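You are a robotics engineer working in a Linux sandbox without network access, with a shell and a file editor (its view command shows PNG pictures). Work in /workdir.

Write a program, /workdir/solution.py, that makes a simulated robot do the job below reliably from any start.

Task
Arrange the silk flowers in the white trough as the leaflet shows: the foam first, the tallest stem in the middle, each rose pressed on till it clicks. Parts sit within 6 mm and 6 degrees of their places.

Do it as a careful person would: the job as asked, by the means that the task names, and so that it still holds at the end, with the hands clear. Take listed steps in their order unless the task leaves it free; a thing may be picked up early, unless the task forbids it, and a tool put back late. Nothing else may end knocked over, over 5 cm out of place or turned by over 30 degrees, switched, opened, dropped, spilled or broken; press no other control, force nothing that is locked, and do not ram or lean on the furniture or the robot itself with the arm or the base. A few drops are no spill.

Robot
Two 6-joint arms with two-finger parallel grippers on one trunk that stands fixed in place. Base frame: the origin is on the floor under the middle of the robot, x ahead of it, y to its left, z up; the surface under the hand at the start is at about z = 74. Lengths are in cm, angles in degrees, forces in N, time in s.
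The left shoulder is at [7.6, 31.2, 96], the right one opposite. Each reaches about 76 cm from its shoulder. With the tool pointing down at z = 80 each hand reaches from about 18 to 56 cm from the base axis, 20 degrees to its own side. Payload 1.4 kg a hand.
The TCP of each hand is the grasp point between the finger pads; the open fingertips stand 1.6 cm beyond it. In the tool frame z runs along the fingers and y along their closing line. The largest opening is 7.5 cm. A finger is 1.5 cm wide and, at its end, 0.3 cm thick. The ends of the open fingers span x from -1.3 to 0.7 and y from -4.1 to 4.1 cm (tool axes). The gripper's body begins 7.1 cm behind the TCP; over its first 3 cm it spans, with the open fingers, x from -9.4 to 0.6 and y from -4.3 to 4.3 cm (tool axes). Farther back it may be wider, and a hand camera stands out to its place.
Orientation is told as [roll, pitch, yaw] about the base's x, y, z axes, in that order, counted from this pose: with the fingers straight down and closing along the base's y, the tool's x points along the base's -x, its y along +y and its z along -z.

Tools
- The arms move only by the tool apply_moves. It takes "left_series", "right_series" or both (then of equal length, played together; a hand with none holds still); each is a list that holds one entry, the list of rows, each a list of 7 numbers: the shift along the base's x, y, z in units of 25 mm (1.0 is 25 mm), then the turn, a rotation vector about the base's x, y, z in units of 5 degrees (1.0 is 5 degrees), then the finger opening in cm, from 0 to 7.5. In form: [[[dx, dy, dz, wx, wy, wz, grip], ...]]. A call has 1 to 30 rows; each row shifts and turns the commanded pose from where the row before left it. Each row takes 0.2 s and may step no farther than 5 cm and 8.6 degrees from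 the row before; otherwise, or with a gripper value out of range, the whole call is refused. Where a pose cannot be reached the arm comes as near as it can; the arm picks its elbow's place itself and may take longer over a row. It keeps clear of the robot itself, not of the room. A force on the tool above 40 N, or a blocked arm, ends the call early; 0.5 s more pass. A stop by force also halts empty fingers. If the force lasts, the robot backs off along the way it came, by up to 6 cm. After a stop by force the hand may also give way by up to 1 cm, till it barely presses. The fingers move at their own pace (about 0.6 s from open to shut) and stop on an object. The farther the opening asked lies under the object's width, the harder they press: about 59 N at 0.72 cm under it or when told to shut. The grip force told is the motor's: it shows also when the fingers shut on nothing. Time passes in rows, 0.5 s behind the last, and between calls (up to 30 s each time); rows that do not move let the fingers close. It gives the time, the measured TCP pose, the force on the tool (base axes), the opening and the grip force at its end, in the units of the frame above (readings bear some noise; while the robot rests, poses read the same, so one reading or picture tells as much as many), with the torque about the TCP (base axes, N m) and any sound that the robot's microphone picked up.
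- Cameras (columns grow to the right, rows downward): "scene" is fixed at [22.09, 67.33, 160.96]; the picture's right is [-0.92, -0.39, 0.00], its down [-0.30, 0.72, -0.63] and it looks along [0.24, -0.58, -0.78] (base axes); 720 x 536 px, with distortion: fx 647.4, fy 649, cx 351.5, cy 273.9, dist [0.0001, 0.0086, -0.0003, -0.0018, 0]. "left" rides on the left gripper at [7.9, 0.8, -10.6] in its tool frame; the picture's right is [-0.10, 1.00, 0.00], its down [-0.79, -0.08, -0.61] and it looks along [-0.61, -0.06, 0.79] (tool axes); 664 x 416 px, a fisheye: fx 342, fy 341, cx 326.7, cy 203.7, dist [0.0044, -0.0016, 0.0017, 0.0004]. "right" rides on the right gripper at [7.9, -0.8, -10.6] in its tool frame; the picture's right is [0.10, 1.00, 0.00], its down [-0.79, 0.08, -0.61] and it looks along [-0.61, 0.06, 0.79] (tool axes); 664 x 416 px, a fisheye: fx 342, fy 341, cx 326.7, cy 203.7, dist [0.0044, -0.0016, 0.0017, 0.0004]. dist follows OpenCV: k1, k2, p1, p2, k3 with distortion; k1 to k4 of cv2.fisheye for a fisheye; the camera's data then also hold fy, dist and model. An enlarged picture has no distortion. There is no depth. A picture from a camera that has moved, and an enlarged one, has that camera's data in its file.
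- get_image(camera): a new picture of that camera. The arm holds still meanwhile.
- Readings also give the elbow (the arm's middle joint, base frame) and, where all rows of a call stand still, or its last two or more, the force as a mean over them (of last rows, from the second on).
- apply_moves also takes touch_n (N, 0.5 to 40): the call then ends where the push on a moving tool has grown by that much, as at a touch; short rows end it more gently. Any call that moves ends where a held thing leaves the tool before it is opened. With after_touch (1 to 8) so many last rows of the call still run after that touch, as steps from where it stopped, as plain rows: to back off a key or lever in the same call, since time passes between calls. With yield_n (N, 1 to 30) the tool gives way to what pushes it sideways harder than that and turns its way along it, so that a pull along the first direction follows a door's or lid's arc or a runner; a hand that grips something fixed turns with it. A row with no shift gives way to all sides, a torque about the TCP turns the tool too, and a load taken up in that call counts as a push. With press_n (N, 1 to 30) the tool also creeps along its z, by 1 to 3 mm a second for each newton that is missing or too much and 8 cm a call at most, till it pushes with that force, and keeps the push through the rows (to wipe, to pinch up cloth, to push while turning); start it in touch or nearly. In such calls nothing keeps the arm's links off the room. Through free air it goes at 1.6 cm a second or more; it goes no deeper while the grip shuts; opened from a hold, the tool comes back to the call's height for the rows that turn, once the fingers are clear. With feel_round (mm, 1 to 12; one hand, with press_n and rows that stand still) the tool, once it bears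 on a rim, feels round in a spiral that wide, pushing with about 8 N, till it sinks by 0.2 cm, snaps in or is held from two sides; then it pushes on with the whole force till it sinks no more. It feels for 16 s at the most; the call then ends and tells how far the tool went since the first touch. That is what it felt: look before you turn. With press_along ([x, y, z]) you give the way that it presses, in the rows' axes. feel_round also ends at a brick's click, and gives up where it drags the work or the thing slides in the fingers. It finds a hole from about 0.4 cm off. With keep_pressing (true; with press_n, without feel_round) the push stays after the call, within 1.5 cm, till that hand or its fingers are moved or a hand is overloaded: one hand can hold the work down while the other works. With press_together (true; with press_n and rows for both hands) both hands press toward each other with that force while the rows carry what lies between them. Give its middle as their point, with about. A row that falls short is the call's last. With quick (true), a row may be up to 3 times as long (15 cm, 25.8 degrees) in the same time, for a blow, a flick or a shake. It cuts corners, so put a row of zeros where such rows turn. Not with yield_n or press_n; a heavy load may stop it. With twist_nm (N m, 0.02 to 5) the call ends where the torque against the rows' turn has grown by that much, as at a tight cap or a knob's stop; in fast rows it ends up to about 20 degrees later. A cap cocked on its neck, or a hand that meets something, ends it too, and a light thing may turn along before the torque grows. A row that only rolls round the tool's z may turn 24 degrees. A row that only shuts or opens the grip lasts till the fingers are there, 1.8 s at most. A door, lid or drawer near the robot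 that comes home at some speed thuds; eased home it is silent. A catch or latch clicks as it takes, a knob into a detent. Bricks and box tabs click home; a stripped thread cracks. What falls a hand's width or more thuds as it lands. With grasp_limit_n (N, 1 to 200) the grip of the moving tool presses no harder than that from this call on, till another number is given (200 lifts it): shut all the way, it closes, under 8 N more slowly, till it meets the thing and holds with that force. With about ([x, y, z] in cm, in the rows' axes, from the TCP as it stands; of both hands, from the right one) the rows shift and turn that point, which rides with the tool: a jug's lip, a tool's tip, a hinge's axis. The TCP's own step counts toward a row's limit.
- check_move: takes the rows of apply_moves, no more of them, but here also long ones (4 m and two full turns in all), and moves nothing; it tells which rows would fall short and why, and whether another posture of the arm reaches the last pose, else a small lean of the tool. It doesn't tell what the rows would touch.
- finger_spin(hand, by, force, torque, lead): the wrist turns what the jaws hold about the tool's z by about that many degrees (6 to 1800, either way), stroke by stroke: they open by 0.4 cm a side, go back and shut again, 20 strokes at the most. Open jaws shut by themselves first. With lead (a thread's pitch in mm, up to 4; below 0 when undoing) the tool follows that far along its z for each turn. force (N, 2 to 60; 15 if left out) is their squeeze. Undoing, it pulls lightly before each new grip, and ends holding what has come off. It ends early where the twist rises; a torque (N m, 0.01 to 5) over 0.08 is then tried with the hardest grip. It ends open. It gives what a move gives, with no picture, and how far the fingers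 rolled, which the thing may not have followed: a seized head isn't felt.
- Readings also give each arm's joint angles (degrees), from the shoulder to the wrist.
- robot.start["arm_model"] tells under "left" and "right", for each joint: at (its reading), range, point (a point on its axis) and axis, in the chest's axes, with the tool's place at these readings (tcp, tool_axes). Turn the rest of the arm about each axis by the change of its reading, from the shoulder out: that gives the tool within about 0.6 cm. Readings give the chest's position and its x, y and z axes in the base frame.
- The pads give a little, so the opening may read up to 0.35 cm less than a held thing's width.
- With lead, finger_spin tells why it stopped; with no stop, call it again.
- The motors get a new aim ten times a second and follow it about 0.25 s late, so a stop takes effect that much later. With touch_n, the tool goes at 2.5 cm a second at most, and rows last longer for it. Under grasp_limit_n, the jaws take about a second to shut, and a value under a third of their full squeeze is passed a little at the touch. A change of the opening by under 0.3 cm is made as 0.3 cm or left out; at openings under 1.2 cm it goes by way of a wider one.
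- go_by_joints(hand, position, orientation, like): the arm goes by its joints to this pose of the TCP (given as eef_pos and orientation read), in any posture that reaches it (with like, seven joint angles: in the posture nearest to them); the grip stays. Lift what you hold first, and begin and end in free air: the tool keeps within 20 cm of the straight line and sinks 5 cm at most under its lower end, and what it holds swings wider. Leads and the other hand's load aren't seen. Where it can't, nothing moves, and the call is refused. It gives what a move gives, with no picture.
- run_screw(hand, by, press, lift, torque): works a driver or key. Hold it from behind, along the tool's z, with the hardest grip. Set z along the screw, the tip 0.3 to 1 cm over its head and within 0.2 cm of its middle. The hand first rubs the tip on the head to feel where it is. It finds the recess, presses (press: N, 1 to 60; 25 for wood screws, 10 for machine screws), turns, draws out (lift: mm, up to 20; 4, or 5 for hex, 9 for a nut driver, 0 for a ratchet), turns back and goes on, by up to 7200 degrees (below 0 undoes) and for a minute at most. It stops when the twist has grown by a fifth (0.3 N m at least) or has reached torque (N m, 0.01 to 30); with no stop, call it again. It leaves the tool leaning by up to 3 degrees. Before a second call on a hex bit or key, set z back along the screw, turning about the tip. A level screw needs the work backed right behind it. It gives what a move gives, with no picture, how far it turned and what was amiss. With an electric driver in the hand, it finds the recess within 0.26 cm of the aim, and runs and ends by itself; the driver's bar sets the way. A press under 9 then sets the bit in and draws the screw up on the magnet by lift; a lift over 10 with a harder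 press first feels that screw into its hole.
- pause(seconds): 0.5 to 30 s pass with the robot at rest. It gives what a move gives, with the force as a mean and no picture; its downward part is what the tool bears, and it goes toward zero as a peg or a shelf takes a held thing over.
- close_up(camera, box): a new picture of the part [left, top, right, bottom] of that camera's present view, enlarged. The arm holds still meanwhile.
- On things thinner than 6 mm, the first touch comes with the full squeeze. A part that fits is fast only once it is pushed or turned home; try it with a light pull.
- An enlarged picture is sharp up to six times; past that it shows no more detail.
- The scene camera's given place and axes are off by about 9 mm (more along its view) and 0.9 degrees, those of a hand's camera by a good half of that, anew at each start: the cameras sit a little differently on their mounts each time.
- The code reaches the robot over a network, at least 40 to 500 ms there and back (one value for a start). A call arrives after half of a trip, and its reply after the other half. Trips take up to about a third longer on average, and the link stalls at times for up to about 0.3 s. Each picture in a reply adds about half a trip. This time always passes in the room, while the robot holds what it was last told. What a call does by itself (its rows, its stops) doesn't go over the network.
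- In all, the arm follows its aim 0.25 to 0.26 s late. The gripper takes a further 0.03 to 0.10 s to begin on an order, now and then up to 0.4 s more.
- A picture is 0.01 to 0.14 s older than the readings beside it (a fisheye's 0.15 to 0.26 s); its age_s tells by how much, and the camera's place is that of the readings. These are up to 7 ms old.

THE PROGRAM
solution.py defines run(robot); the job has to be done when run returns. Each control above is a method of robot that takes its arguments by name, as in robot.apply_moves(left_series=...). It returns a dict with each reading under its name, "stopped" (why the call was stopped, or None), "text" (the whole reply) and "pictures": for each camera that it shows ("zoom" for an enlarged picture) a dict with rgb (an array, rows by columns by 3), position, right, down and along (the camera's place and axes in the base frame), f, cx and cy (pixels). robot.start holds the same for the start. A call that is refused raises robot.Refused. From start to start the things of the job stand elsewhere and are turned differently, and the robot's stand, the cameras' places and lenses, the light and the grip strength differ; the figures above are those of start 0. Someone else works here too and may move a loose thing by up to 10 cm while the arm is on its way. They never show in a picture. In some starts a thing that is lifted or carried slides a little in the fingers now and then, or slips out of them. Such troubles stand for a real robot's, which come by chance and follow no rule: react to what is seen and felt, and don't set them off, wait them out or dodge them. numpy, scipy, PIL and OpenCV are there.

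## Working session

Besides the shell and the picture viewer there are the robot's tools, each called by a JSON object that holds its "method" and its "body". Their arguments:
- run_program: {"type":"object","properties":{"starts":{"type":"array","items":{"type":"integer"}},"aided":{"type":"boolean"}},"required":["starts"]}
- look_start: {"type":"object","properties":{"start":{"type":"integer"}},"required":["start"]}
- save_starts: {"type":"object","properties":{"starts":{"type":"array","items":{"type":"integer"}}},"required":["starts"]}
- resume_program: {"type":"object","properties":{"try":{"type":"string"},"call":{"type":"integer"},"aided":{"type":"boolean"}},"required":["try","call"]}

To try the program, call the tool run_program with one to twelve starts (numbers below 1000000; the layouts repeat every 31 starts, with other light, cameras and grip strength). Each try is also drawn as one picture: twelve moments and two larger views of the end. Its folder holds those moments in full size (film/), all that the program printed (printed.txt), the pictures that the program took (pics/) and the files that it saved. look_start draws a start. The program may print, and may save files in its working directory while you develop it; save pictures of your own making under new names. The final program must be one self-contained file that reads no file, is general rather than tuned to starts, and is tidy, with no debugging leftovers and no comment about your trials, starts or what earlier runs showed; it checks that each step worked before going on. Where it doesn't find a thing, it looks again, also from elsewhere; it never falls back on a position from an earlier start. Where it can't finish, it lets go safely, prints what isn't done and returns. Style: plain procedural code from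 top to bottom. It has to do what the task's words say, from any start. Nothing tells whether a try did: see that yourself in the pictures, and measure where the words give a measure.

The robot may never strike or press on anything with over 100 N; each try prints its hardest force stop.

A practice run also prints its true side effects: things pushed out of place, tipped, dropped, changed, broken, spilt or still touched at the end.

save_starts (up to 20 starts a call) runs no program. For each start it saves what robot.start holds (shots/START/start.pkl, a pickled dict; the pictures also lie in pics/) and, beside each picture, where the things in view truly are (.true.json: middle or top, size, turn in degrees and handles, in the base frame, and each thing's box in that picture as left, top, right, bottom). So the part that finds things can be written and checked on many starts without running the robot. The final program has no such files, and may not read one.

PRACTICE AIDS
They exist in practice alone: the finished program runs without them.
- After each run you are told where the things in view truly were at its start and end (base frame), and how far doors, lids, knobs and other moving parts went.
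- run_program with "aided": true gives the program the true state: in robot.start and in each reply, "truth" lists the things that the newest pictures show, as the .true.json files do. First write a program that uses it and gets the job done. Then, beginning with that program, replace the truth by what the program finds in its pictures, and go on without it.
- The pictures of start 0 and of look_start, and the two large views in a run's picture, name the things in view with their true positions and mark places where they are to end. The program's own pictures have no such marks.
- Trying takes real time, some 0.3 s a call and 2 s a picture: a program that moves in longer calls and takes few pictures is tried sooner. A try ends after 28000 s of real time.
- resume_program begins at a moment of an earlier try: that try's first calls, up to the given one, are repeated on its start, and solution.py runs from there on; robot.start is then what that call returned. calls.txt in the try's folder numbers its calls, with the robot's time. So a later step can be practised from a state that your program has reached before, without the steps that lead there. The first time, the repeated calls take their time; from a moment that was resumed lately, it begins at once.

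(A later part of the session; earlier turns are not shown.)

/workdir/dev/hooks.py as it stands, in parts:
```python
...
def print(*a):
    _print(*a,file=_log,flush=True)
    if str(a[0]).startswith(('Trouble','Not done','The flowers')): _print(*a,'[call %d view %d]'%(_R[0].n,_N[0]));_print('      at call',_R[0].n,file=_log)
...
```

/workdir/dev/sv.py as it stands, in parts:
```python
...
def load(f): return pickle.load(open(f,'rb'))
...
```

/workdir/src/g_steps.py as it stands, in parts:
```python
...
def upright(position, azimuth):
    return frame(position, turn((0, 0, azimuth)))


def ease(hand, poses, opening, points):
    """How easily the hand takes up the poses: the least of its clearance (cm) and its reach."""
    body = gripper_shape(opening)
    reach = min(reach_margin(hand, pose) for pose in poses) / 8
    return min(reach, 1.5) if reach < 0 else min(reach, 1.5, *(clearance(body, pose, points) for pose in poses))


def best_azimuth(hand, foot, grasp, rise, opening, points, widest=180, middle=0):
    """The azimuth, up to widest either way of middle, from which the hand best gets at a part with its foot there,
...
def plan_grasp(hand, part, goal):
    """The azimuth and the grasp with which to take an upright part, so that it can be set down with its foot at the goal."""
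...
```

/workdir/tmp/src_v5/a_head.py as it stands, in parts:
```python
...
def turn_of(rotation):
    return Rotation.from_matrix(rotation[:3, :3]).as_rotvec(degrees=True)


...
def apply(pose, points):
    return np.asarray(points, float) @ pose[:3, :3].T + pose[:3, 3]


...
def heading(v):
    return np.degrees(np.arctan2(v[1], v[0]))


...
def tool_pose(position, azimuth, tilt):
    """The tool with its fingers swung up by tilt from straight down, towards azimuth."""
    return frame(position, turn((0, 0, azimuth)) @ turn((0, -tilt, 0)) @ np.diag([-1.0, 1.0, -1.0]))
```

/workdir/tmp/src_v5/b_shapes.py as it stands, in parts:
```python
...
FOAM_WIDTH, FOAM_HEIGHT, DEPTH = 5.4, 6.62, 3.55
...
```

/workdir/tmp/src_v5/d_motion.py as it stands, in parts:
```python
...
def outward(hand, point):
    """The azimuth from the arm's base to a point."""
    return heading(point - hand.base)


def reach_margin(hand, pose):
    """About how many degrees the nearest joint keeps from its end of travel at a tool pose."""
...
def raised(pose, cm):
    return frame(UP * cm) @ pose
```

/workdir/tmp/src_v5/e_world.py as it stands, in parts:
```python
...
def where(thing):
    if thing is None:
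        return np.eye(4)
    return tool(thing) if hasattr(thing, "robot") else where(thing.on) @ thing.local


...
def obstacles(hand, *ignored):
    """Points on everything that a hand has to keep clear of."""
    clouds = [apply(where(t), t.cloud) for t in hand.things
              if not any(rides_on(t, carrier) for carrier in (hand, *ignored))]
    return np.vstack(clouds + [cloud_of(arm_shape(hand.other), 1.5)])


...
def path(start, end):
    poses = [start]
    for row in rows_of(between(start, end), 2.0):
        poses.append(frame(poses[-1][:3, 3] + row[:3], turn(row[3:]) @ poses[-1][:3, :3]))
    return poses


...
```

```bash
cd /workdir; cat src/c_vision.py; cat dev/x2.py dev/hooks.py dev/build.py dev/ed.py
```

```text
# ---------------------------------------------------------------- pictures

def project(view, points):
    """Pixel places of points; points behind the camera land far outside the picture."""
    x, y, z = np.moveaxis((points - view.pose[:3, 3]) @ view.pose[:3, :3], -1, 0)
    k = view.dist
    if view.model == "fisheye":
        r = np.hypot(x, y) + 1e-9
        t = np.arctan2(r, z)
        t2 = t * t
        scale = t * (1 + t2 * (k[0] + t2 * (k[1] + t2 * (k[2] + t2 * k[3])))) / r
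    else:
        scale = 1 / np.maximum(z, 1e-3)
        if k is not None:
            r2 = np.minimum((x * x + y * y) * scale * scale, 1.0)
            scale = scale * (1 + r2 * (k[0] + r2 * k[1]))
    return np.stack([view.cx + view.f * x * scale, view.cy + view.fy * y * scale], -1)


def in_picture(view, pixels, margin=1):
    height, width = view.rgb.shape[:2]
    return np.all((pixels >= margin) & (pixels <= (width - 1 - margin, height - 1 - margin)), -1)


def sample(image, pixels):
    return cv2.remap(image, pixels.astype(np.float32), None, cv2.INTER_LINEAR, borderMode=cv2.BORDER_REPLICATE)


def likeness(rgb, colour):
    """How well white-balanced pixels match a named colour, from 0 to 1."""
    def above(value, limit, softness):
        return np.clip(0.5 + (value - limit) / (2 * softness), 0, 1)

    logs = np.log(rgb + 4)
    red, yellow, light = logs[..., 0] - logs[..., 1], logs[..., 1] - logs[..., 2], logs[..., 1]
    green = above(-red, 0.13, 0.08)
    if colour == "green":
        return green * above(yellow, 0.05, 0.1)
    if colour == "foam":
        return green * above(yellow, 0.05, 0.1) * above(-yellow, -0.62, 0.1)
    if colour == "stem":
        return green * above(yellow, 0.56, 0.12)
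    if colour == "white":
        return above(-np.abs(red - 0.04), -0.15, 0.07) * above(-np.abs(yellow - 0.03), -0.24, 0.07) * above(light, 3.8, 0.3)
    if colour == "wood":
        return above(red, 0.04, 0.06) * above(yellow - red + 0.07 * (light - 4.4), 0.075, 0.075) * above(yellow, 0.2, 0.08)
    if colour == "stripe":
        return above(cv2.morphologyEx(light, cv2.MORPH_BLACKHAT, np.ones((1, 13))), 0.14, 0.08)
    if colour == "blue":
        return above(-yellow, 0.25, 0.12)
    if colour == "pink":
        return above(red - yellow, 0.5, 0.2)
    return above(-light, -4.1, 0.6)


def first_hit(shape, eye, points):
    """On the line from eye through each point: how far (cm) beyond the point a piece is first met, and its index."""
    distance, sights = np.linalg.norm(points - eye, axis=1), unit(points - eye)
    depth, which = np.full(len(points), np.inf), np.full(len(points), -1)
    for k, p in enumerate(shape):
        middle = p.points.mean(0)
        spread = np.sum((p.points - middle) ** 2, 1).max()
        near = np.flatnonzero(np.sum((middle - eye) ** 2) - (sights @ (middle - eye)) ** 2 < spread)
        if len(near):
            gap, rate = -(p.planes[:, :3] @ eye + p.planes[:, 3]), sights[near] @ p.planes[:, :3].T
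            t = gap / np.where(np.abs(rate) < 1e-12, 1e-12, rate)
            enter = np.where(rate < 0, t, 0).max(1)
            hit = (enter > 0) & (enter < np.minimum(np.where(rate >= 0, t, np.inf).min(1), depth[near]))
            depth[near[hit]], which[near[hit]] = enter[hit], k
    return depth - distance, which


def blocked(shape, eye, points, slack=0.15):
    """Which points lie behind a piece of the shape, seen from eye."""
    return first_hit(shape, eye, points)[0] < -slack


def outline(shape, eye, pitch):
    """Points about pitch radians apart on the sought pieces' outlines as seen from eye, each with
    its outward direction, its piece's index and its share of a full step."""
    rows = []
    for index, p in enumerate(shape):
        if not p.sought:
            continue
        front = p.planes[:, :3] @ eye + p.planes[:, 3] > 0
        edges = p.edges[front[p.edges[:, 2]] != front[p.edges[:, 3]]]
        a, b = p.points[edges[:, 0]], p.points[edges[:, 1]]
        normal = np.cross(unit(a - eye), unit(b - eye))
        steps = np.linalg.norm(normal, axis=1) / pitch
        outward = unit(normal) * np.sign(normal @ (eye - p.points.mean(0)))[:, None]
        counts = np.ceil(steps).astype(int)
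        edge = np.repeat(np.arange(len(edges)), counts)
        along = (np.arange(len(edge)) - (np.cumsum(counts) - counts)[edge] + 0.5) / counts[edge]
        rows.append(np.c_[a[edge] + (b - a)[edge] * along[:, None], outward[edge],
                          np.full(len(edge), index), steps[edge] / counts[edge]])
    rows = np.vstack(rows)
    return rows[:, :3], rows[:, 3:6], rows[:, 6].astype(int), rows[:, 7]


def open_outline(view, shape):
    """The points of a placed shape's outline that nothing hides and that stand out from what is behind
    them, each with its outward direction, colour, share of a full step and the size of a pixel there."""
    eye = view.pose[:3, 3]
    points, outward, index, share = outline(shape, eye, 7 / view.f)
    pixel = np.linalg.norm(points - eye, axis=1) / view.f
    scene = shape + view.cover
    colours = np.array([p.colour or "none" for p in scene] + ["none"])
    kinds, sought = np.where(colours == "stem", "green", colours), np.array([p.sought for p in scene] + [True])
    depth, behind = first_hit(scene, eye, points + outward * pixel[:, None] * 2)
    keep = (kinds[behind] != kinds[index]) & (depth > np.where(sought[behind], -0.6, 0.3))
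    keep &= (kinds[index] != "stripe") | (view.model != "fisheye")
    keep[keep] = ~blocked(scene, eye, points[keep] + outward[keep] * 0.001)
    rivals = [p for p in view.cover if p.colour in ("stem", "green")]
    for inward in (0.15, 0.4):
        keep[keep] = (kinds[index[keep]] != "green") | (first_hit(rivals, eye, points[keep] - outward[keep] * inward)[1] < 0)
    colours = np.where((kinds[index] == "green") & (kinds[behind] == "foam"), "stem", colours[index])
    return [a[keep] for a in (points, outward, colours, share, pixel)]


def colour_steps(rgb, colour, width):
    """How sharply a colour ends at each place along rows of pixels. A stem's green also stands out a little from other greens."""
    sums = np.cumsum(likeness(rgb, colour), 1) / width
    step = 2 * sums[:, width:-width] - sums[:, :-2 * width] - sums[:, 2 * width:]
    return np.maximum(step, 0.6 * colour_steps(rgb, "stem", width)) if colour == "green" else step


def find_edges(view, shape, span):
    """Looks up to span pixels to both sides of a placed shape's outline for the edge of its colour."""
    eye = view.pose[:3, 3]
    rim = open_outline(view, shape)
    points, outward, colours, share, pixel = (a[in_picture(view, project(view, rim[0]), 4)] for a in rim)
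    shift, clear = np.zeros(len(points)), np.zeros(len(points))
    if len(points):
        width = int(np.clip(span // 3, 3, 6))
        offsets = np.arange(-span - width, span + width + 1.0)
        across = points[:, None] + outward[:, None] * (pixel[:, None] * offsets)[..., None]
        along = np.cross(outward, unit(points - eye))[:, None] * pixel[:, None, None]
        rgb = np.mean([sample(view.rgb, project(view, across + k * along)) for k in (-1.5, 0, 1.5)], 0)
        step = np.zeros((len(points), 2 * span + 1))
        for colour in set(colours):
            step[colours == colour] = colour_steps(rgb[colours == colour], colour, width)
        best = np.argmax(step * (1 - 0.4 * (offsets[width:-width] / span) ** 2), 1)
        row = np.arange(len(points))
        clear = np.clip((step[row, best] - 0.25) / 0.3, 0, 1)
        near = np.clip(best[:, None] + width + np.arange(-2, 4), 0, len(offsets) - 1)
        ramp = rgb[row[:, None], near]
        change = np.maximum(np.einsum("nkc,nc->nk", np.diff(ramp, axis=1), ramp[:, -1] - ramp[:, 0]), 0) ** 2 + 1e-9
        shift = offsets[best + width] + 0.5 + change @ np.arange(-2, 3) / change.sum(1)
    return SimpleNamespace(points=points, outward=outward, share=share, pixel=pixel, shift=shift, clear=clear)


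def quality_of(edges):
    """The share of an outline that lies on edges: the mean of that overall and of that in the worst direction."""
    found = edges.share * edges.clear * (np.abs(edges.shift) < 3)
    spread = [(edges.outward.T * weights) @ edges.outward + 1.5 * np.eye(3) for weights in (edges.share, found)]
    overall = found.sum() / max(edges.share.sum(), 10)
    return (overall + min(overall, np.linalg.eigvals(np.linalg.solve(*spread)).real.min())) / 2


def fit(views, shape, pose, slack, spans=(24, 16, 10, 6, 5, 5), pivot=(0, 0, 0)):
    """Moves a shape until its outline lies on the edges in the views. slack tells how far the pose may
    be off along (cm) and about (degrees) its own axes. Gives the pose and its quality in the
    worst view."""
    stiffness = np.diag(1 / np.r_[slack[:3], np.radians(slack[3:])] ** 2)
    total = np.zeros(6)
    for span in spans:
        found = [find_edges(view, placed(pose, shape), span) for view in views]
        centre, axes = apply(pose, pivot), pose[:3, :3]
        rows = np.vstack([np.c_[e.outward @ axes, np.cross(e.points - centre, e.outward) @ axes] / e.pixel[:, None]
                          for e in found])
        shift = np.concatenate([e.shift for e in found])
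        trust = np.concatenate([e.share * e.clear for e in found])
        move = np.zeros(6)
        for scale in span * np.array([1, 0.6, 0.4, 0.3, 0.3, 0.3]):
            weight = trust / (1 + ((shift - rows @ move) / scale) ** 2) ** 2 / (2 * scale) ** 2
            move = np.linalg.solve(rows.T * weight @ rows + stiffness, rows.T * weight @ shift - stiffness @ total)
        total += move
        pose = frame(axes @ move[:3]) @ turn_about(centre, axes @ np.degrees(move[3:])) @ pose
    return pose, min(map(quality_of, found))


def sweep(views, shape, pose, slack, count):
    """Poses, shifted by about slack along their own axes, at which the outline of a shape lies best on
    edges of its colours; each of them well apart from the others in the views."""
    draws = RANDOM.normal(size=(12000, 3)) * 1.3
    shifts = draws * slack[:3] @ pose[:3, :3].T
    scores, moves = -0.01 * np.sum(draws ** 2, 1), []
    for view in views:
        points, outward, colours, share, pixel = open_outline(view, placed(pose, shape))
        near = in_picture(view, project(view, points), -100)
        if not near.any():
            return []
        middle = points[near].mean(0)
        moves.append(project(view, middle + shifts) - project(view, middle))
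        weights = share / np.sqrt((outward @ outward.T) ** 8 @ share + 3)
        for colour in set(colours[near]) - {"stripe"}:
            match = cv2.GaussianBlur(likeness(view.rgb, colour), (0, 0), 2.5)
            mine = near & (colours == colour)
            for side in (-1, 1):
                pixels = project(view, points[mine] + side * 4 * pixel[mine, None] * outward[mine]) + moves[-1][:, None]
                scores -= side * sample(match, pixels) @ weights[mine] / weights[near].sum()
    moves, poses = np.hstack(moves), []
    for _ in range(count):
        best = scores.argmax()
        poses.append(frame(shifts[best]) @ pose)
        scores[np.linalg.norm(moves - moves[best], axis=1) < 12] = -np.inf
    return poses


def best_fit(views, shape, pose, slack, enough=0.85, pivot=(0, 0, 0), tries=5):
    """Like fit, but while the quality is not enough it tries again from farther out and from the best
    shifted poses. Of two fits that are about as good it takes the one nearer to the given pose."""
    def merit(result):
        return result[1] - 0.015 * np.sum(((apply(inverse(pose) @ result[0], pivot) - pivot) / slack[:3]) ** 2)

    best = fit(views, shape, pose, slack, pivot=pivot)
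    if merit(best) < enough:
        best = max(best, fit(views, shape, pose, slack, (60, 40, 24, 16, 10, 6, 5, 5), pivot), key=merit)
    if merit(best) < enough and tries:
        centre = frame(apply(pose, pivot) - apply(best[0], pivot)) @ best[0] if best[1] > 0.3 else pose
        for start in sweep(views, shape, centre, slack, tries):
            best = max(best, fit(views, shape, start, slack, (16, 10, 6, 5, 5), pivot), key=merit)
            if merit(best) >= enough:
                break
    return best


def probes(shape, eye):
    """Points of a shape that should show a colour (weight above 0) or should not (below 0)."""
    distance = np.linalg.norm(eye)
    rim, outward, index, share = outline(shape, eye, 1.5 / distance)
    middles = np.array([p.points.mean(0) for p in shape])[index]
    colours = np.array([shape[i].colour for i in index])
    chosen = RANDOM.random(len(rim)) < share + 0.1
    rim, outward, index, middles, colours = (a[chosen] for a in (rim, outward, index, middles, colours))
    inner = rim - outward * np.minimum(np.sum((rim - middles) * outward, 1), RANDOM.uniform(0.4, 2, len(rim)))[:, None]
    outer = rim + outward * RANDOM.uniform(0.5, 2, (len(rim), 1))
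    groups = []
    for colour in sorted(set(colours) - {"stripe"}):
        mine = colours == colour
        others = [p for p in shape if p.colour != colour or not p.sought]
        inside = inner[mine][~blocked(others, eye, rim[mine] - 0.3 * outward[mine], 0.5)]
        outside = outer[mine][first_hit([p for p in shape if p.colour == colour], eye, outer[mine])[1] < 0]
        groups.append((colour, np.r_[inside, outside], np.r_[np.ones(len(inside)), -np.ones(len(outside))]))
    return groups


def search(view, shape, guess, reach, swing, lean=3.0):
    """The pose at which an upright shape best matches the colours in the view, within reach (cm) and
    swing (degrees) of the guess; lean is how far (degrees) the camera may be askew."""
    eye = view.pose[:3, 3]
    distance = np.linalg.norm(guess[:3, 3] - eye)
    maps = {p.colour: likeness(view.rgb, p.colour) for p in shape if p.sought}

    def score(poses, groups, blur):
        total = 0
        for colour, points, weights in groups:
            if len(points):
                pixels = project(view, points @ poses[:, :3, :3].transpose(0, 2, 1) + poses[:, None, :3, 3])
                total = total + np.where(in_picture(view, pixels), sample(blur[colour], pixels), 0.5 + 0.25 * weights) @ weights
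        return total / sum((weights > 0).sum() for _, _, weights in groups)

    def blurred(cm):
        return {colour: cv2.GaussianBlur(m, (0, 0), cm * view.f / distance) for colour, m in maps.items()}

    coarse, fine = blurred(0.7), blurred(0.25)
    grid = np.arange(-reach, reach + 0.1, 1.5)
    shifts = np.array([frame((x, y, 0)) for x in grid for y in grid])
    starts = []
    for yaw in np.arange(-swing, swing + 0.1, 7.5):
        pose = guess @ frame(rotation=turn((0, 0, yaw)))
        values = score(shifts @ pose, probes(shape, apply(inverse(pose), eye)), coarse)
        starts.append((values.max(), shifts[values.argmax()] @ pose))
    results = []
    for _, pose in sorted(starts, key=lambda s: -s[0])[:3]:
        groups = probes(shape, apply(inverse(pose), eye))
        mean, spread = np.zeros(6), np.diag([0.8, 0.8, 0.4 * lean, lean, lean, 4.0]) ** 2
        for k in range(10):
            tries = RANDOM.multivariate_normal(mean, spread, 300)
            poses = np.tile(pose, (len(tries), 1, 1))
            poses[:, :3, :3] = turn(tries[:, 3:]) @ pose[:3, :3]
            poses[:, :3, 3] += tries[:, :3] * (1, 1, 0) + tries[:, 2:3] * unit(eye - pose[:3, 3])
            values = score(poses, groups, coarse if k < 3 else fine) - 0.004 * np.sum(tries[:, 3:5] ** 2, 1) / lean ** 2
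            elite = tries[np.argsort(-values)[:30]]
            mean, spread = elite.mean(0), 0.8 * np.cov(elite.T) + 0.3 * spread
        results.append((values.max(), poses[values.argmax()]))
    value, pose = max(results, key=lambda r: r[0])
    return pose, value


_run=run;_attempt=attempt;_plan=plan;_K=[0];_S=[None]
def plan(L,R,*made): _S[0]=made;return _plan(L,R,*made)
def attempt(hands,step,*a):
    if len(hands)>1: checkpoint(str(_K[0]),hands[0],_S[0]);print('== step',step.__name__,[getattr(x,'name',x) for x in a if not isinstance(x,list)]);_K[0]+=1
    return _attempt(hands,step,*a)
def run(robot): _run(Counted(robot))
def resume(robot,run,k,stop=99):
    L,R,made=restore(run,str(k),robot);_K[0]=k
    for step in plan(L,R,*made)[k:stop]:
        if not attempt((L,R),*step[1:]): break
import pickle as _pk, os as _os, time as _time
np.set_printoptions(precision=2,suppress=True,linewidth=200)
_N=[0]
_log=open('log.txt','w');_print=print
def print(*a):
    _print(*a,file=_log,flush=True)
    if str(a[0]).startswith(('Trouble','Not done','The flowers')): _print(*a,'[call %d view %d]'%(_R[0].n,_N[0]));_print('      at call',_R[0].n,file=_log)
_R=[None]
_snap=snap
def snap(hand,*a,**k):
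    v=_snap(hand,*a,**k);_N[0]+=1;v.n=_N[0];v.tool=tool(hand);v.read=hand.read;v.hand=hand.name;v.white=hand.white;v.joints=hand.reply[hand.name+'_joint angles'];v.width=hand.width
    d=dict(vars(v));d['rgb']=cv2.imencode('.webp',np.clip(v.rgb*hand.white+.5,0,255).astype(np.uint8),[cv2.IMWRITE_WEBP_QUALITY,101])[1]
    _pk.dump(d,open(f'v{v.n:03d}.pkl','wb'));return v
_best_fit=best_fit
def best_fit(views,shape,pose,slack,*a,**k):
    t=_time.time();r=_best_fit(views,shape,pose,slack,*a,**k)
    ns=[v.n for v in views if hasattr(v,'n')];d=inverse(pose)@r[0]
    _pk.dump(dict(ns=ns,poses=[v.pose for v in views],hands=[v.cover for v in views],shape=shape,guess=pose,slack=slack,pose=r[0],q=r[1],a=a,k=k),open(f'f{_N[0]:03d}_{len([f for f in _os.listdir(".") if f.startswith("f%03d_"%_N[0])])}.pkl','wb'))
    print('   fit',ns,len(shape),shape[0].colour,'q %.2f'%r[1],r[0][:3,3],'moved',d[:3,3],turn_of(d).round(1),'%.1fs'%(_time.time()-t))
    return r
def show(h,tag=''):
    r=h.reply;n=h.name;print(tag,r['time_s'],tool(h)[:3,3],r[n+'_orientation'],'F',r.get(n+'_mean force',r[n+'_force']),'w',r[n+'_width'],r[n+'_gripper_force'],'off',h.offset,'ask',turn_of(h.askew).round(1),r['stopped'] or '',[l for l in r['text'].split('\n') if 'sound' in l.lower() or 'click' in l.lower()] or '')
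class Counted:
    def __init__(s,robot,n=0): s.r=robot;s.n=n;s.start=robot.start;s.Refused=robot.Refused;_R[0]=s
    def __getattr__(s,name):
        f=getattr(s.r,name)
        def g(**k):
            r=f(**k);s.n+=1
            if r.get('stopped') or 'heard' in r['text']: print('   !! call',s.n,name,'stopped:',r.get('stopped'),'| heard:',repr(r.get('heard')))
            if 'short' in r['text']: print('   ! short',s.n,name,[l.replace('would fall short','').replace('the arm would meet the robot','').replace(' reaches the last pose','')[:130] for l in r['text'].split('\n') if 'short' in l])
            return r
        return g
def checkpoint(tag,L,*state):
    robot=L.robot;L.robot=L.other.robot=None
    _pk.dump((robot.n,_N[0],L,state),open(f'cp_{tag}.pkl','wb'));L.robot=L.other.robot=robot;print('== checkpoint',tag,'call',robot.n,'t',L.reply['time_s'])
def restore(run,tag,robot):
    import glob
    n,_N[0],L,state=_pk.load(open(glob.glob(f'/workdir/runs/{run}*/cp_{tag}.pkl')[0],'rb'));L.robot=L.other.robot=Counted(robot,n);return (L,L.other,*state)
def pp(p): return f'{p[:3,3]} lean {turn_between(UP,p[:3,2])[:2].round(1)} yaw {heading(p[:3,0]):.1f}'
import glob,sys
src=''.join(open(f).read() for f in sorted(glob.glob('/workdir/src/[a-z]_*.py')))
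if len(sys.argv)>1:
    src+='\n\n'+open('/workdir/dev/hooks.py').read()
    if sys.argv[1]!='-': src+='\n\n'+open(sys.argv[1]).read().replace("exec(open('/workdir/dev/x2.py').read())",open('/workdir/dev/x2.py').read())
else:
    src=''.join(l for l in src.splitlines(True) if not l.rstrip().endswith('#dbg'))
open('/workdir/solution.py','w').write(src.rstrip()+'\n')
def sub(p,a,b,n=1):
    p='/workdir/'+p;s=open(p).read();assert a in s,(p,a);open(p,'w').write(s.replace(a,b) if n==0 else s.replace(a,b,n))
def cut(p,a,b,new):
    p='/workdir/'+p;s=open(p).read();i=s.index(a);j=s.index(b,i) if b else len(s);open(p,'w').write(s[:i]+new+s[j:])
```

```bash
cd /workdir; ls runs | tail -8; grep -n "== step\|Trouble\|! short\|tight" runs/048_start43/log.txt | cut -c1-260 | tail -40
```

```text
046_start40
046_start41
047_start38
048_start38
048_start41
048_start42
048_start43
048_start44
2:== step survey ['left', 'right', 'stem stand', 'rose stand']
25:== step set_foam ['left', 'foam', 'trough']
84:== step set_stem ['left', 'tall stem', 'foam', 0]
120:== step set_stem ['left', 'medium stem', 'foam', 4.6]
129:   ! short 169 check_move ["right hand : row 1, 2 (row 1: 's body; short by 3.6 cm and 0.0 degrees; another posture of the arm)"]
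138:   ! short 182 check_move ["right hand : row 2, 3 (row 2: 's body; short by 4.3 cm and 11.0 degrees; another posture of the arm)"]
149:   ! short 199 check_move ["right hand : row 1, 2 (row 1: 's body; short by 1.8 cm and 0.0 degrees; another posture of the arm)"]
159:== step set_stem ['left', 'medium stem', 'foam', -4.6]
195:== step set_stem ['left', 'short stem', 'foam', 9.2]
201:   ! short 271 check_move ['left hand : row 2, 3 (row 2: joint 4 at its end (1 is at the shoulder); short by 1.0 cm and 1.0 degrees; no clear posture from her']
202:Trouble: the left hand finds no free way.
207:   ! short 278 check_move ["left hand : row 3 (row 3: the arm can't take that pose from this posture; short by 4.8 cm and 8.0 degrees; no clear posture from h"]
208:Trouble: the left hand finds no free way.
213:   ! short 285 check_move ["left hand : row 3 (row 3: the arm can't take that pose from this posture; short by 4.9 cm and 8.0 degrees; no clear posture from h"]
214:Trouble: the left hand finds no free way.
219:   ! short 292 check_move ["left hand : row 3 (row 3: the arm can't take that pose from this posture; short by 2.5 cm and 5.0 degrees; no clear posture from h"]
220:Trouble: the left hand finds no free way.
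```

```bash
cd /workdir; sed -n 194,225p runs/048_start43/log.txt | cut -c1-260; ls runs/048_start43 | grep -v "^[vf][0-9]" ; sed -n 268,274p runs/048_start43/calls.txt | cut -c1-600; cat dev/kin.py | head -80
```

```text
== checkpoint 5 call 255 t 355.8
== step set_stem ['left', 'short stem', 'foam', 9.2]
   look left [12. 50. 37.] cost 0.2 0
   fit [45] 18 wood q 0.93 [50.82 39.33 73.96] moved [-0.06  0.05 -0.04] [-0.1  0.1  0.1] 0.0s
   anchor left stem stand [ 0.07 -0.13  0.15] 0.0
   fit [46] 62 stem q 0.77 [47.09 36.8  76.1 ] moved [-0.02  0.99  0.8 ] [ 1.2 -0.  -0. ] 0.2s
shut 379.7 [48.11 36.77 84.5 ] [10.7, -39.8, 71.6] F [-0.5, -0.13, 0.31] w 1.23 50.1 off [ 0.62 -0.63  0.71] ask [ 5.7 -4.8 -5.9]  
   ! short 271 check_move ['left hand : row 2, 3 (row 2: joint 4 at its end (1 is at the shoulder); short by 1.0 cm and 1.0 degrees; no clear posture from her']
Trouble: the left hand finds no free way.
      at call 271
   look right [44. 51. 37.] cost 0.5 0
   fit [47] 22 foam q 0.95 [50.32  4.3  74.64] moved [ 0.04  0.23 -0.03] [ 0.6 -0.5  0.1] 0.0s
   anchor right foam [-0.02  0.16  0.04] 0.0
   ! short 278 check_move ["left hand : row 3 (row 3: the arm can't take that pose from this posture; short by 4.8 cm and 8.0 degrees; no clear posture from h"]
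Trouble: the left hand finds no free way.
      at call 278
   look right [35. 47. 37.] cost 0.3 0
   fit [48] 22 foam q 0.98 [50.05  4.25 74.82] moved [ 0.09 -0.04  0.15] [ 0.1 -0.4 -0.2] 0.0s
   anchor right foam [-0.1   0.09 -0.15] 0.0
   ! short 285 check_move ["left hand : row 3 (row 3: the arm can't take that pose from this posture; short by 4.9 cm and 8.0 degrees; no clear posture from h"]
Trouble: the left hand finds no free way.
      at call 285
   look right [34. 39. 37.] cost 0.0 0
   fit [49] 22 foam q 0.93 [50.09  4.42 74.66] moved [-0.07  0.   -0.01] [-0.3  0.1 -0.2] 0.0s
   anchor right foam [ 0.    0.15 -0.22] 0.1
   ! short 292 check_move ["left hand : row 3 (row 3: the arm can't take that pose from this posture; short by 2.5 cm and 5.0 degrees; no clear posture from h"]
Trouble: the left hand finds no free way.
      at call 292
Not done: short stem, short stem, blue rose, blue rose, white rose, white rose, pink rose, check of the roses, leaf sprig, leaf sprig, check of the roses.
      at call 293
calls.txt
cp_0.pkl
cp_1.pkl
cp_2.pkl
cp_3.pkl
cp_4.pkl
cp_5.pkl
film
film.png
log.txt
pics
printed.txt
solution.py
268 378.0 s apply_moves
269 379.7 s apply_moves
270 381.6 s apply_moves
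271 382.9 s check_move
272 384.3 s apply_moves
273 384.6 s check_move
274 387.9 s apply_moves
import numpy as np, pickle
from scipy.spatial.transform import Rotation as Rot
from scipy.optimize import least_squares
R0=np.diag([-1.,1,-1])
def fk(m,q,allp=False):
    R=np.eye(3);t=np.zeros(3);pts=[]
    for i in range(7):
        a=np.array(m['axis'][i]);p=np.array(m['point'][i])
        pts.append(R@p+t+[0,0,96])
        if not a.any(): continue
        Ri=Rot.from_rotvec(a/np.linalg.norm(a)*np.radians(q[i]-m['at'][i])).as_matrix()
        t=t+R@(p-Ri@p);R=R@Ri
    if allp: return np.array(pts)
    return R@np.array(m['tcp'])+t+[0,0,96],R@np.array(m['tool_axes']).T
def tool(az,tilt):
    return Rot.from_euler('z',az,degrees=True).as_matrix()@Rot.from_euler('y',-tilt,degrees=True).as_matrix()@R0
def ik(m,p,R,q0=None):
    idx=[0,1,3,4,5,6]
    lo=np.array(m['range'])[idx,0];hi=np.array(m['range'])[idx,1]
    def full(x):
        q=np.zeros(7);q[idx]=x;return q
    def f(x):
        P,Q=fk(m,full(x));return np.r_[P-p,20*Rot.from_matrix(Q@R.T).as_rotvec()]
    s=least_squares(f,np.array(q0 if q0 is not None else [0,30,0,80,30,90,0.])[idx],bounds=(lo,hi))
    return full(s.x),np.linalg.norm(s.fun)
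if __name__=='__main__':
    np.set_printoptions(precision=1,suppress=True,linewidth=200)
    M=pickle.load(open('shots/0/start.pkl','rb'))['arm_model']
    print(fk(M['left'],[0,0,0,90,0,90,0],True),fk(M['left'],[0,0,0,90,0,90,0]))
    for h,p in [('left',(49.7,4.1,100)),('left',(49.7,-8.5,93)),('left',(60,43,93)),('left',(41,40,81)),('right',(49.7,12.5,92)),('right',(49.7,4.1,100)),('right',(40,-29,77)),('right',(62,-29,77))]:
        b=(6,30 if h=='left' else -30)
        az=np.degrees(np.arctan2(p[1]-b[1],p[0]-b[0]))
        print(h,p,round(az))
        for t in (0,15,30,45,60,90):
            q,e=ik(M[h],np.array(p),tool(az,t)); print('    ',t,q if e<.05 else 'no')
```

```bash
cd /workdir; cat dev/sv.py; cat dev/base.py | head -30; cat > tmp/t1.py <<'E'
import sys;sys.path.insert(0,'/workdir/dev')
import glob,pickle,numpy as np
exec(''.join(open(f).read() for f in sorted(glob.glob('/workdir/src/[a-z]_*.py'))))
np.set_printoptions(precision=1,suppress=True,linewidth=200)
n,N,L,state=pickle.load(open('/workdir/runs/048_start43/cp_5.pkl','rb'))
trough,foam,stem_stand,rose_stand,stems,roses=state[0]
part=stems[3];goal=apply(foam.local,(9.2,0,FOAM_HEIGHT-3.4));pts=obstacles(L,part)
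print(where(part)[:3,3],outward(L,where(part)[:3,3]),goal,outward(L,goal))
for tilt in (30,35,40,45,50,55):
    g=tool_pose((0,0,part.grip),0,tilt)
    print(tilt,best_azimuth(L,where(part)[:3,3],g,4.5,part.width+2,pts),best_azimuth(L,goal,g,6,part.width+1,pts))
print(plan_grasp(L,part,goal))
for p,o,a in L.errors: print(p[:3,3],round(heading(p[:3,1])-90),o,turn_of(a))
E
python3 tmp/t1.py
```

```text
import sys,pickle,glob,time,os
for _f in sorted(glob.glob('/workdir/src/[a-z]_*.py')): exec(compile(open(_f).read(),_f,'exec'))
np.set_printoptions(precision=2,suppress=True,linewidth=200)
def load(f): return pickle.load(open(f,'rb'))
def rundir(r): return f'/workdir/runs/{r}' if os.path.isdir(f'/workdir/runs/{r}') else sorted(glob.glob(f'/workdir/runs/{r}*'))[-1]
def getv(r,n):
    v=SimpleNamespace(**load(f'{rundir(r)}/v{n:03d}.pkl'));v.rgb=cv2.imdecode(v.rgb,1).astype(np.float32)/v.white;return v
def getf(r,name):
    f=SimpleNamespace(**load(f'{rundir(r)}/f{name}.pkl'));f.views=[getv(r,n) for n in f.ns]
    for v,p,h in zip(f.views,f.poses,f.hands): v.pose=p;v.cover=h
    for q in f.shape+sum(f.hands,[]): q.sought=getattr(q,'sought',bool(q.colour))
    return f
def overlay(v,shapes,sc=1,im=None):
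    if im is None: im=cv2.resize(np.clip(v.rgb[:,:,::-1]*1.15,0,255).astype(np.uint8),None,fx=sc,fy=sc,interpolation=cv2.INTER_CUBIC)
    for sh in shapes:
        e=find_edges(v,sh,4)
        for u,s,c in zip(project(v,e.points),e.shift,e.clear):
            cv2.circle(im,tuple(int(round(x*16)) for x in (u+.5)*sc-.5),20,(0,255,255) if c>.5 and abs(s)<2 else (0,0,255),-1,cv2.LINE_AA,4)
    return im
def montage(ims,n,out='/workdir/tmp/a.png',sc=1,labels=None):
    ims=[cv2.resize(i,None,fx=sc,fy=sc,interpolation=cv2.INTER_AREA) if sc!=1 else i for i in ims]
    H=max(i.shape[0] for i in ims);W=max(i.shape[1] for i in ims)
    M=np.zeros(((len(ims)+n-1)//n*H,n*W,3),np.uint8)
    for k,i in enumerate(ims):
        M[k//n*H:k//n*H+i.shape[0],k%n*W:k%n*W+i.shape[1]]=i
        if labels: cv2.putText(M,str(labels[k]),(k%n*W+3,k//n*H+14),0,.45,(255,0,255),1)
    cv2.imwrite(out,M)
def shown(r,n):
    v=getv(r,n);sh={}
    for f in sorted(glob.glob(f'{rundir(r)}/f[0-9]*.pkl')):
        if not 0<=int(os.path.basename(f)[1:4])-n<8: continue
        f=load(f)
        if n in f['ns']:
            i=f['ns'].index(n);key=(len(f['shape']),f['shape'][0].colour)
            if key not in sh or f['q']>sh[key][0]['q']: sh[key]=(f,i)
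    im=np.clip(v.rgb[:,:,::-1]*1.15,0,255).astype(np.uint8)
    for f,i in sh.values():
        v.pose=f['poses'][i];v.cover=f['hands'][i];im=overlay(v,[placed(f['pose'],f['shape'])],im=im)
    return im[::-1,::-1].copy()
if __name__=='__main__':
    ns=[int(a) for a in sys.argv[4:]]
    montage([shown(sys.argv[1],n) for n in ns],int(sys.argv[2]),sc=float(sys.argv[3]),labels=ns)
import numpy as np, pickle, cv2
from types import SimpleNamespace as NS
from scipy.spatial.transform import Rotation as Rot
np.set_printoptions(precision=2,suppress=True,linewidth=200)
R0=np.diag([-1.,1,-1]); UP=np.array([0,0,1.])
BASE={'left':np.array([6,30.]),'right':np.array([6,-30.])}
S=NS(robot=None,r=None,grip={},log=[],truth=None)
def init(robot):
    S.robot=robot;S.r=robot.start;S.grip={h:7.5 if robot.start[h+'_width']>7 else robot.start[h+'_width'] for h in BASE};S.truth=robot.start.get('truth')
    for h in BASE:
        if robot.start[h+'_gripper_force']>3: S.grip[h]=0
def tool(az,tilt):
    return Rot.from_euler('z',az,degrees=True).as_matrix()@Rot.from_euler('y',-tilt,degrees=True).as_matrix()@R0
def azim(h,p): return np.degrees(np.arctan2(p[1]-BASE[h][1],p[0]-BASE[h][0]))
def pose(h): return np.array(S.r[h+'_eef_pos']),Rot.from_euler('xyz',S.r[h+'_orientation'],degrees=True).as_matrix()@R0
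def rv(R): return np.degrees(Rot.from_matrix(R).as_rotvec())
def step(h,dp,dw=(0,0,0),grip=None,cm=3.,deg=6.,n=None,**kw):
    if grip is not None:S.grip[h]=grip
    dp=np.array(dp,float);dw=np.array(dw,float)
    n=n or max(1,int(np.ceil(max(np.linalg.norm(dp)/cm,np.linalg.norm(dw)/deg))))
    rows=[[*(dp/n/2.5),*(dw/n/5),S.grip[h]]]*n
    for i in range(0,n,30):
        S.r=S.robot.apply_moves(**{h+'_series':[[[float(v) for v in r] for r in rows[i:i+30]]]},**kw)
        if S.r['stopped']: print('STOP',S.r['stopped']);break
    return S.r
def goto(h,p,R=None,it=1,**kw):
    for i in range(it):
        P,Q=pose(h)
        step(h,np.array(p)-P,rv(R@Q.T) if R is not None else (0,0,0),**kw)
def show(h,tag=''):
[48.  36.7 75.3] 8.998966319823547 [50.1 -4.9 77.9] -38.341156396295645
30 (np.float64(1.3538809762938717), np.float64(22.998966319823545)) (np.float64(-0.18159139714961997), np.float64(-24.341156396295645))
35 (np.float64(0.924010469736484), np.float64(78.99896631982355)) (np.float64(-0.7253132641137577), np.float64(-59.341156396295645))
40 (np.float64(0.9620989652762445), np.float64(78.99896631982355)) (np.float64(-0.9553224854853113), np.float64(-38.341156396295645))
45 (np.float64(1.012046875290911), np.float64(78.99896631982355)) (np.float64(-0.5222580516342734), np.float64(17.658843603704355))
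50 (np.float64(1.0333333333333332), np.float64(78.99896631982355)) (np.float64(-1.143179956392359), np.float64(-38.341156396295645))
55 (np.float64(1.0333333333333332), np.float64(78.99896631982355)) (np.float64(-0.42659757100382883), np.float64(24.658843603704355))
(np.float64(22.998966319823545), array([[-0.9,  0. ,  0.5,  0. ],
       [ 0. ,  1. ,  0. ,  0. ],
       [-0.5,  0. , -0.9,  9.2],
       [ 0. ,  0. ,  0. ,  1. ]]))
[37.4 34.1 97.8] 10 [ 0. -0.  1.] [-0.3 -4.9  0. ]
[27.1  9.2 97.7] -44 [ 0.  -0.   0.6] [-0.8 -5.6  0.3]
[ 24.3  14.6 102.1] -39 [0.2 0.1 0.6] [-1.1 -5.8  0.3]
[25.5 13.3 98.1] -39 [0.2 0.1 0.6] [-0.8 -5.6 -0. ]
[35.6  4.9 84.8] -91 [-0.6 -0.4  0.7] [-3.1 -0.8  1. ]
[51.   4.3 87.8] -85 [ 0.2 -0.4  0.3] [-5.  -0.3 -3.2]
[38.4 35.7 96.5] 11 [-0.  -0.   0.5] [-0.7 -5.5  0.3]
[46.6 30.4 96. ] 1 [-0.2 -0.3  0.8] [ 1.8 -4.8 -1.3]
[ 50.4   4.  101.4] -30 [ 0.3 -0.8  0.9] [-3.8 -3.5 -4.1]
[50.3  4.1 98. ] -30 [ 0.3 -0.9  0.6] [-3.6 -3.4 -4.2]
[38.  35.9 97. ] 12 [0.  0.1 0.5] [-0.7 -5.4  0.3]
[50.8 34.4 91.9] 29 [-0.1 -0.5  1.5] [ 4.7 -4.8 -5.1]
[50.  -1.5 97.8] 22 [ 0.3 -0.8  1.3] [-0.8 -5.  -8. ]
[50.2  0.  94.5] 22 [ 0.4 -0.8  1.2] [-0.6 -4.9 -8.2]
[38.4 35.6 97.7] 12 [ 0.  -0.   0.6] [-0.8 -5.3  0.3]
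[56.4 40.4 91.5] 13 [ 0.8 -1.6  1.1] [ 1.5 -4.5 -2.1]
[50.  10.6 98.2] -26 [ 0.1 -0.7  1.3] [-3.5 -4.6 -4.3]
[50.1  8.9 94.7] -26 [ 0.2 -0.7  1.3] [-3.2 -4.8 -4.5]
```

```bash
cd /workdir; cat >> tmp/t1.py <<'E'
print('-----')
R=L.other;R.read=tool_pose(R.base+(26,0,106),0,35);R.reply=dict(R.reply);R.reply['right_elbow']=[0,-30,120]
pts=obstacles(L,part)
for tilt in (30,35,40,45,50,55):
    g=tool_pose((0,0,part.grip),0,tilt)
    m,az=best_azimuth(L,goal,g,6,part.width+1,pts)
    print(tilt,np.array(best_azimuth(L,where(part)[:3,3],g,4.5,part.width+2,pts)),np.array([m,az]),[round(reach_margin(L,raised(upright(goal,az)@g,z))) for z in (0,3,6)])
    print('     here',[ (s,round(float(ease(L,[raised(upright(where(part)[:3,3],9+s)@g,z) for z in (0,2,4.5)],3.25,pts)),1)) for s in range(-70,71,14)])
    print('     there',[ (s,round(float(ease(L,[raised(upright(goal,-38+s)@g,z) for z in (0,3,6)],2.25,pts)),1)) for s in range(-70,71,14)])
M=pickle.load(open('/workdir/shots/0/start.pkl','rb'))['arm_model'];print(M['left']['range'])
E
python3 tmp/t1.py | sed -n '/-----/,$p'; grep -n -A3 "call 271" runs/048_start43/printed.txt | head
```

```text
-----
30 [ 1.4 23. ] [ -0.2 -24.3] [16, 9, -1]
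     here [(-70, 0.3), (-56, 0.4), (-42, 1.1), (-28, 1.5), (-14, 1.5), (0, 1.5), (14, 1.4), (28, 1.0), (42, 0.2), (56, 0.6), (70, 1.4)]
     there [(-70, -8.3), (-56, -6.0), (-42, -4.0), (-28, -1.2), (-14, -0.1), (0, -0.5), (14, -0.1), (28, -1.3), (42, -4.1), (56, -6.1), (70, -8.4)]
35 [ 0.9 79. ] [  0.5 -10.3] [22, 17, 9]
     here [(-70, 0.2), (-56, 0.0), (-42, 0.8), (-28, 1.1), (-14, 1.4), (0, 1.3), (14, 0.9), (28, 0.5), (42, 0.0), (56, 0.6), (70, 1.4)]
     there [(-70, -7.5), (-56, -4.5), (-42, -0.5), (-28, -0.2), (-14, -0.7), (0, -0.6), (14, 0.2), (28, 0.7), (42, -0.6), (56, -4.7), (70, -7.7)]
40 [ 1. 79.] [0.8 3.7] [23, 17, 10]
     here [(-70, 0.2), (-56, -0.3), (-42, 0.3), (-28, 0.6), (-14, 0.8), (0, 0.7), (14, 0.5), (28, 0.0), (42, -0.2), (56, 0.6), (70, 1.4)]
     there [(-70, -6.7), (-56, -2.7), (-42, -1.1), (-28, -0.7), (-14, -1.0), (0, -0.6), (14, 0.2), (28, 0.8), (42, 1.1), (56, -3.3), (70, -6.9)]
45 [ 1. 79.] [ 1.  10.7] [24, 19, 12]
     here [(-70, 0.2), (-56, -0.6), (-42, -0.2), (-28, 0.3), (-14, 0.3), (0, 0.2), (14, 0.1), (28, -0.4), (42, -0.4), (56, 0.6), (70, 1.5)]
     there [(-70, -6.0), (-56, -0.0), (-42, -1.1), (-28, -1.0), (-14, -1.2), (0, -0.5), (14, 0.3), (28, 0.9), (42, 1.2), (56, -0.3), (70, -6.2)]
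50 [ 1. 79.] [ 1.2 10.7] [30, 26, 21]
     here [(-70, 0.2), (-56, -0.8), (-42, -0.7), (-28, -0.3), (-14, -0.1), (0, -0.1), (14, -0.4), (28, -0.9), (42, -0.4), (56, 0.7), (70, 1.5)]
     there [(-70, -5.2), (-56, -1.6), (-42, -1.1), (-28, -1.2), (-14, -1.3), (0, -0.5), (14, 0.3), (28, 1.0), (42, 1.4), (56, 1.1), (70, -5.5)]
55 [ 1. 79.] [1.2 3.7] [41, 40, 36]
     here [(-70, 0.3), (-56, -1.0), (-42, -1.1), (-28, -0.7), (-14, -0.5), (0, -0.5), (14, -0.9), (28, -1.2), (42, -0.4), (56, 0.7), (70, 1.5)]
     there [(-70, -4.5), (-56, -1.7), (-42, -1.4), (-28, -1.3), (-14, -1.4), (0, -0.5), (14, 0.4), (28, 1.1), (42, 1.5), (56, 1.5), (70, -4.8)]
[[-148.0, 173.0], [-88.0, 118.0], [0.0, 0.0], [2.0, 175.0], [-88.0, 88.0], [2.0, 178.0], [-118.0, 118.0]]
1:Trouble: the left hand finds no free way. [call 271 view 46]
2-Trouble: the left hand finds no free way. [call 278 view 47]
3-Trouble: the left hand finds no free way. [call 285 view 48]
4-Trouble: the left hand finds no free way. [call 292 view 49]
```

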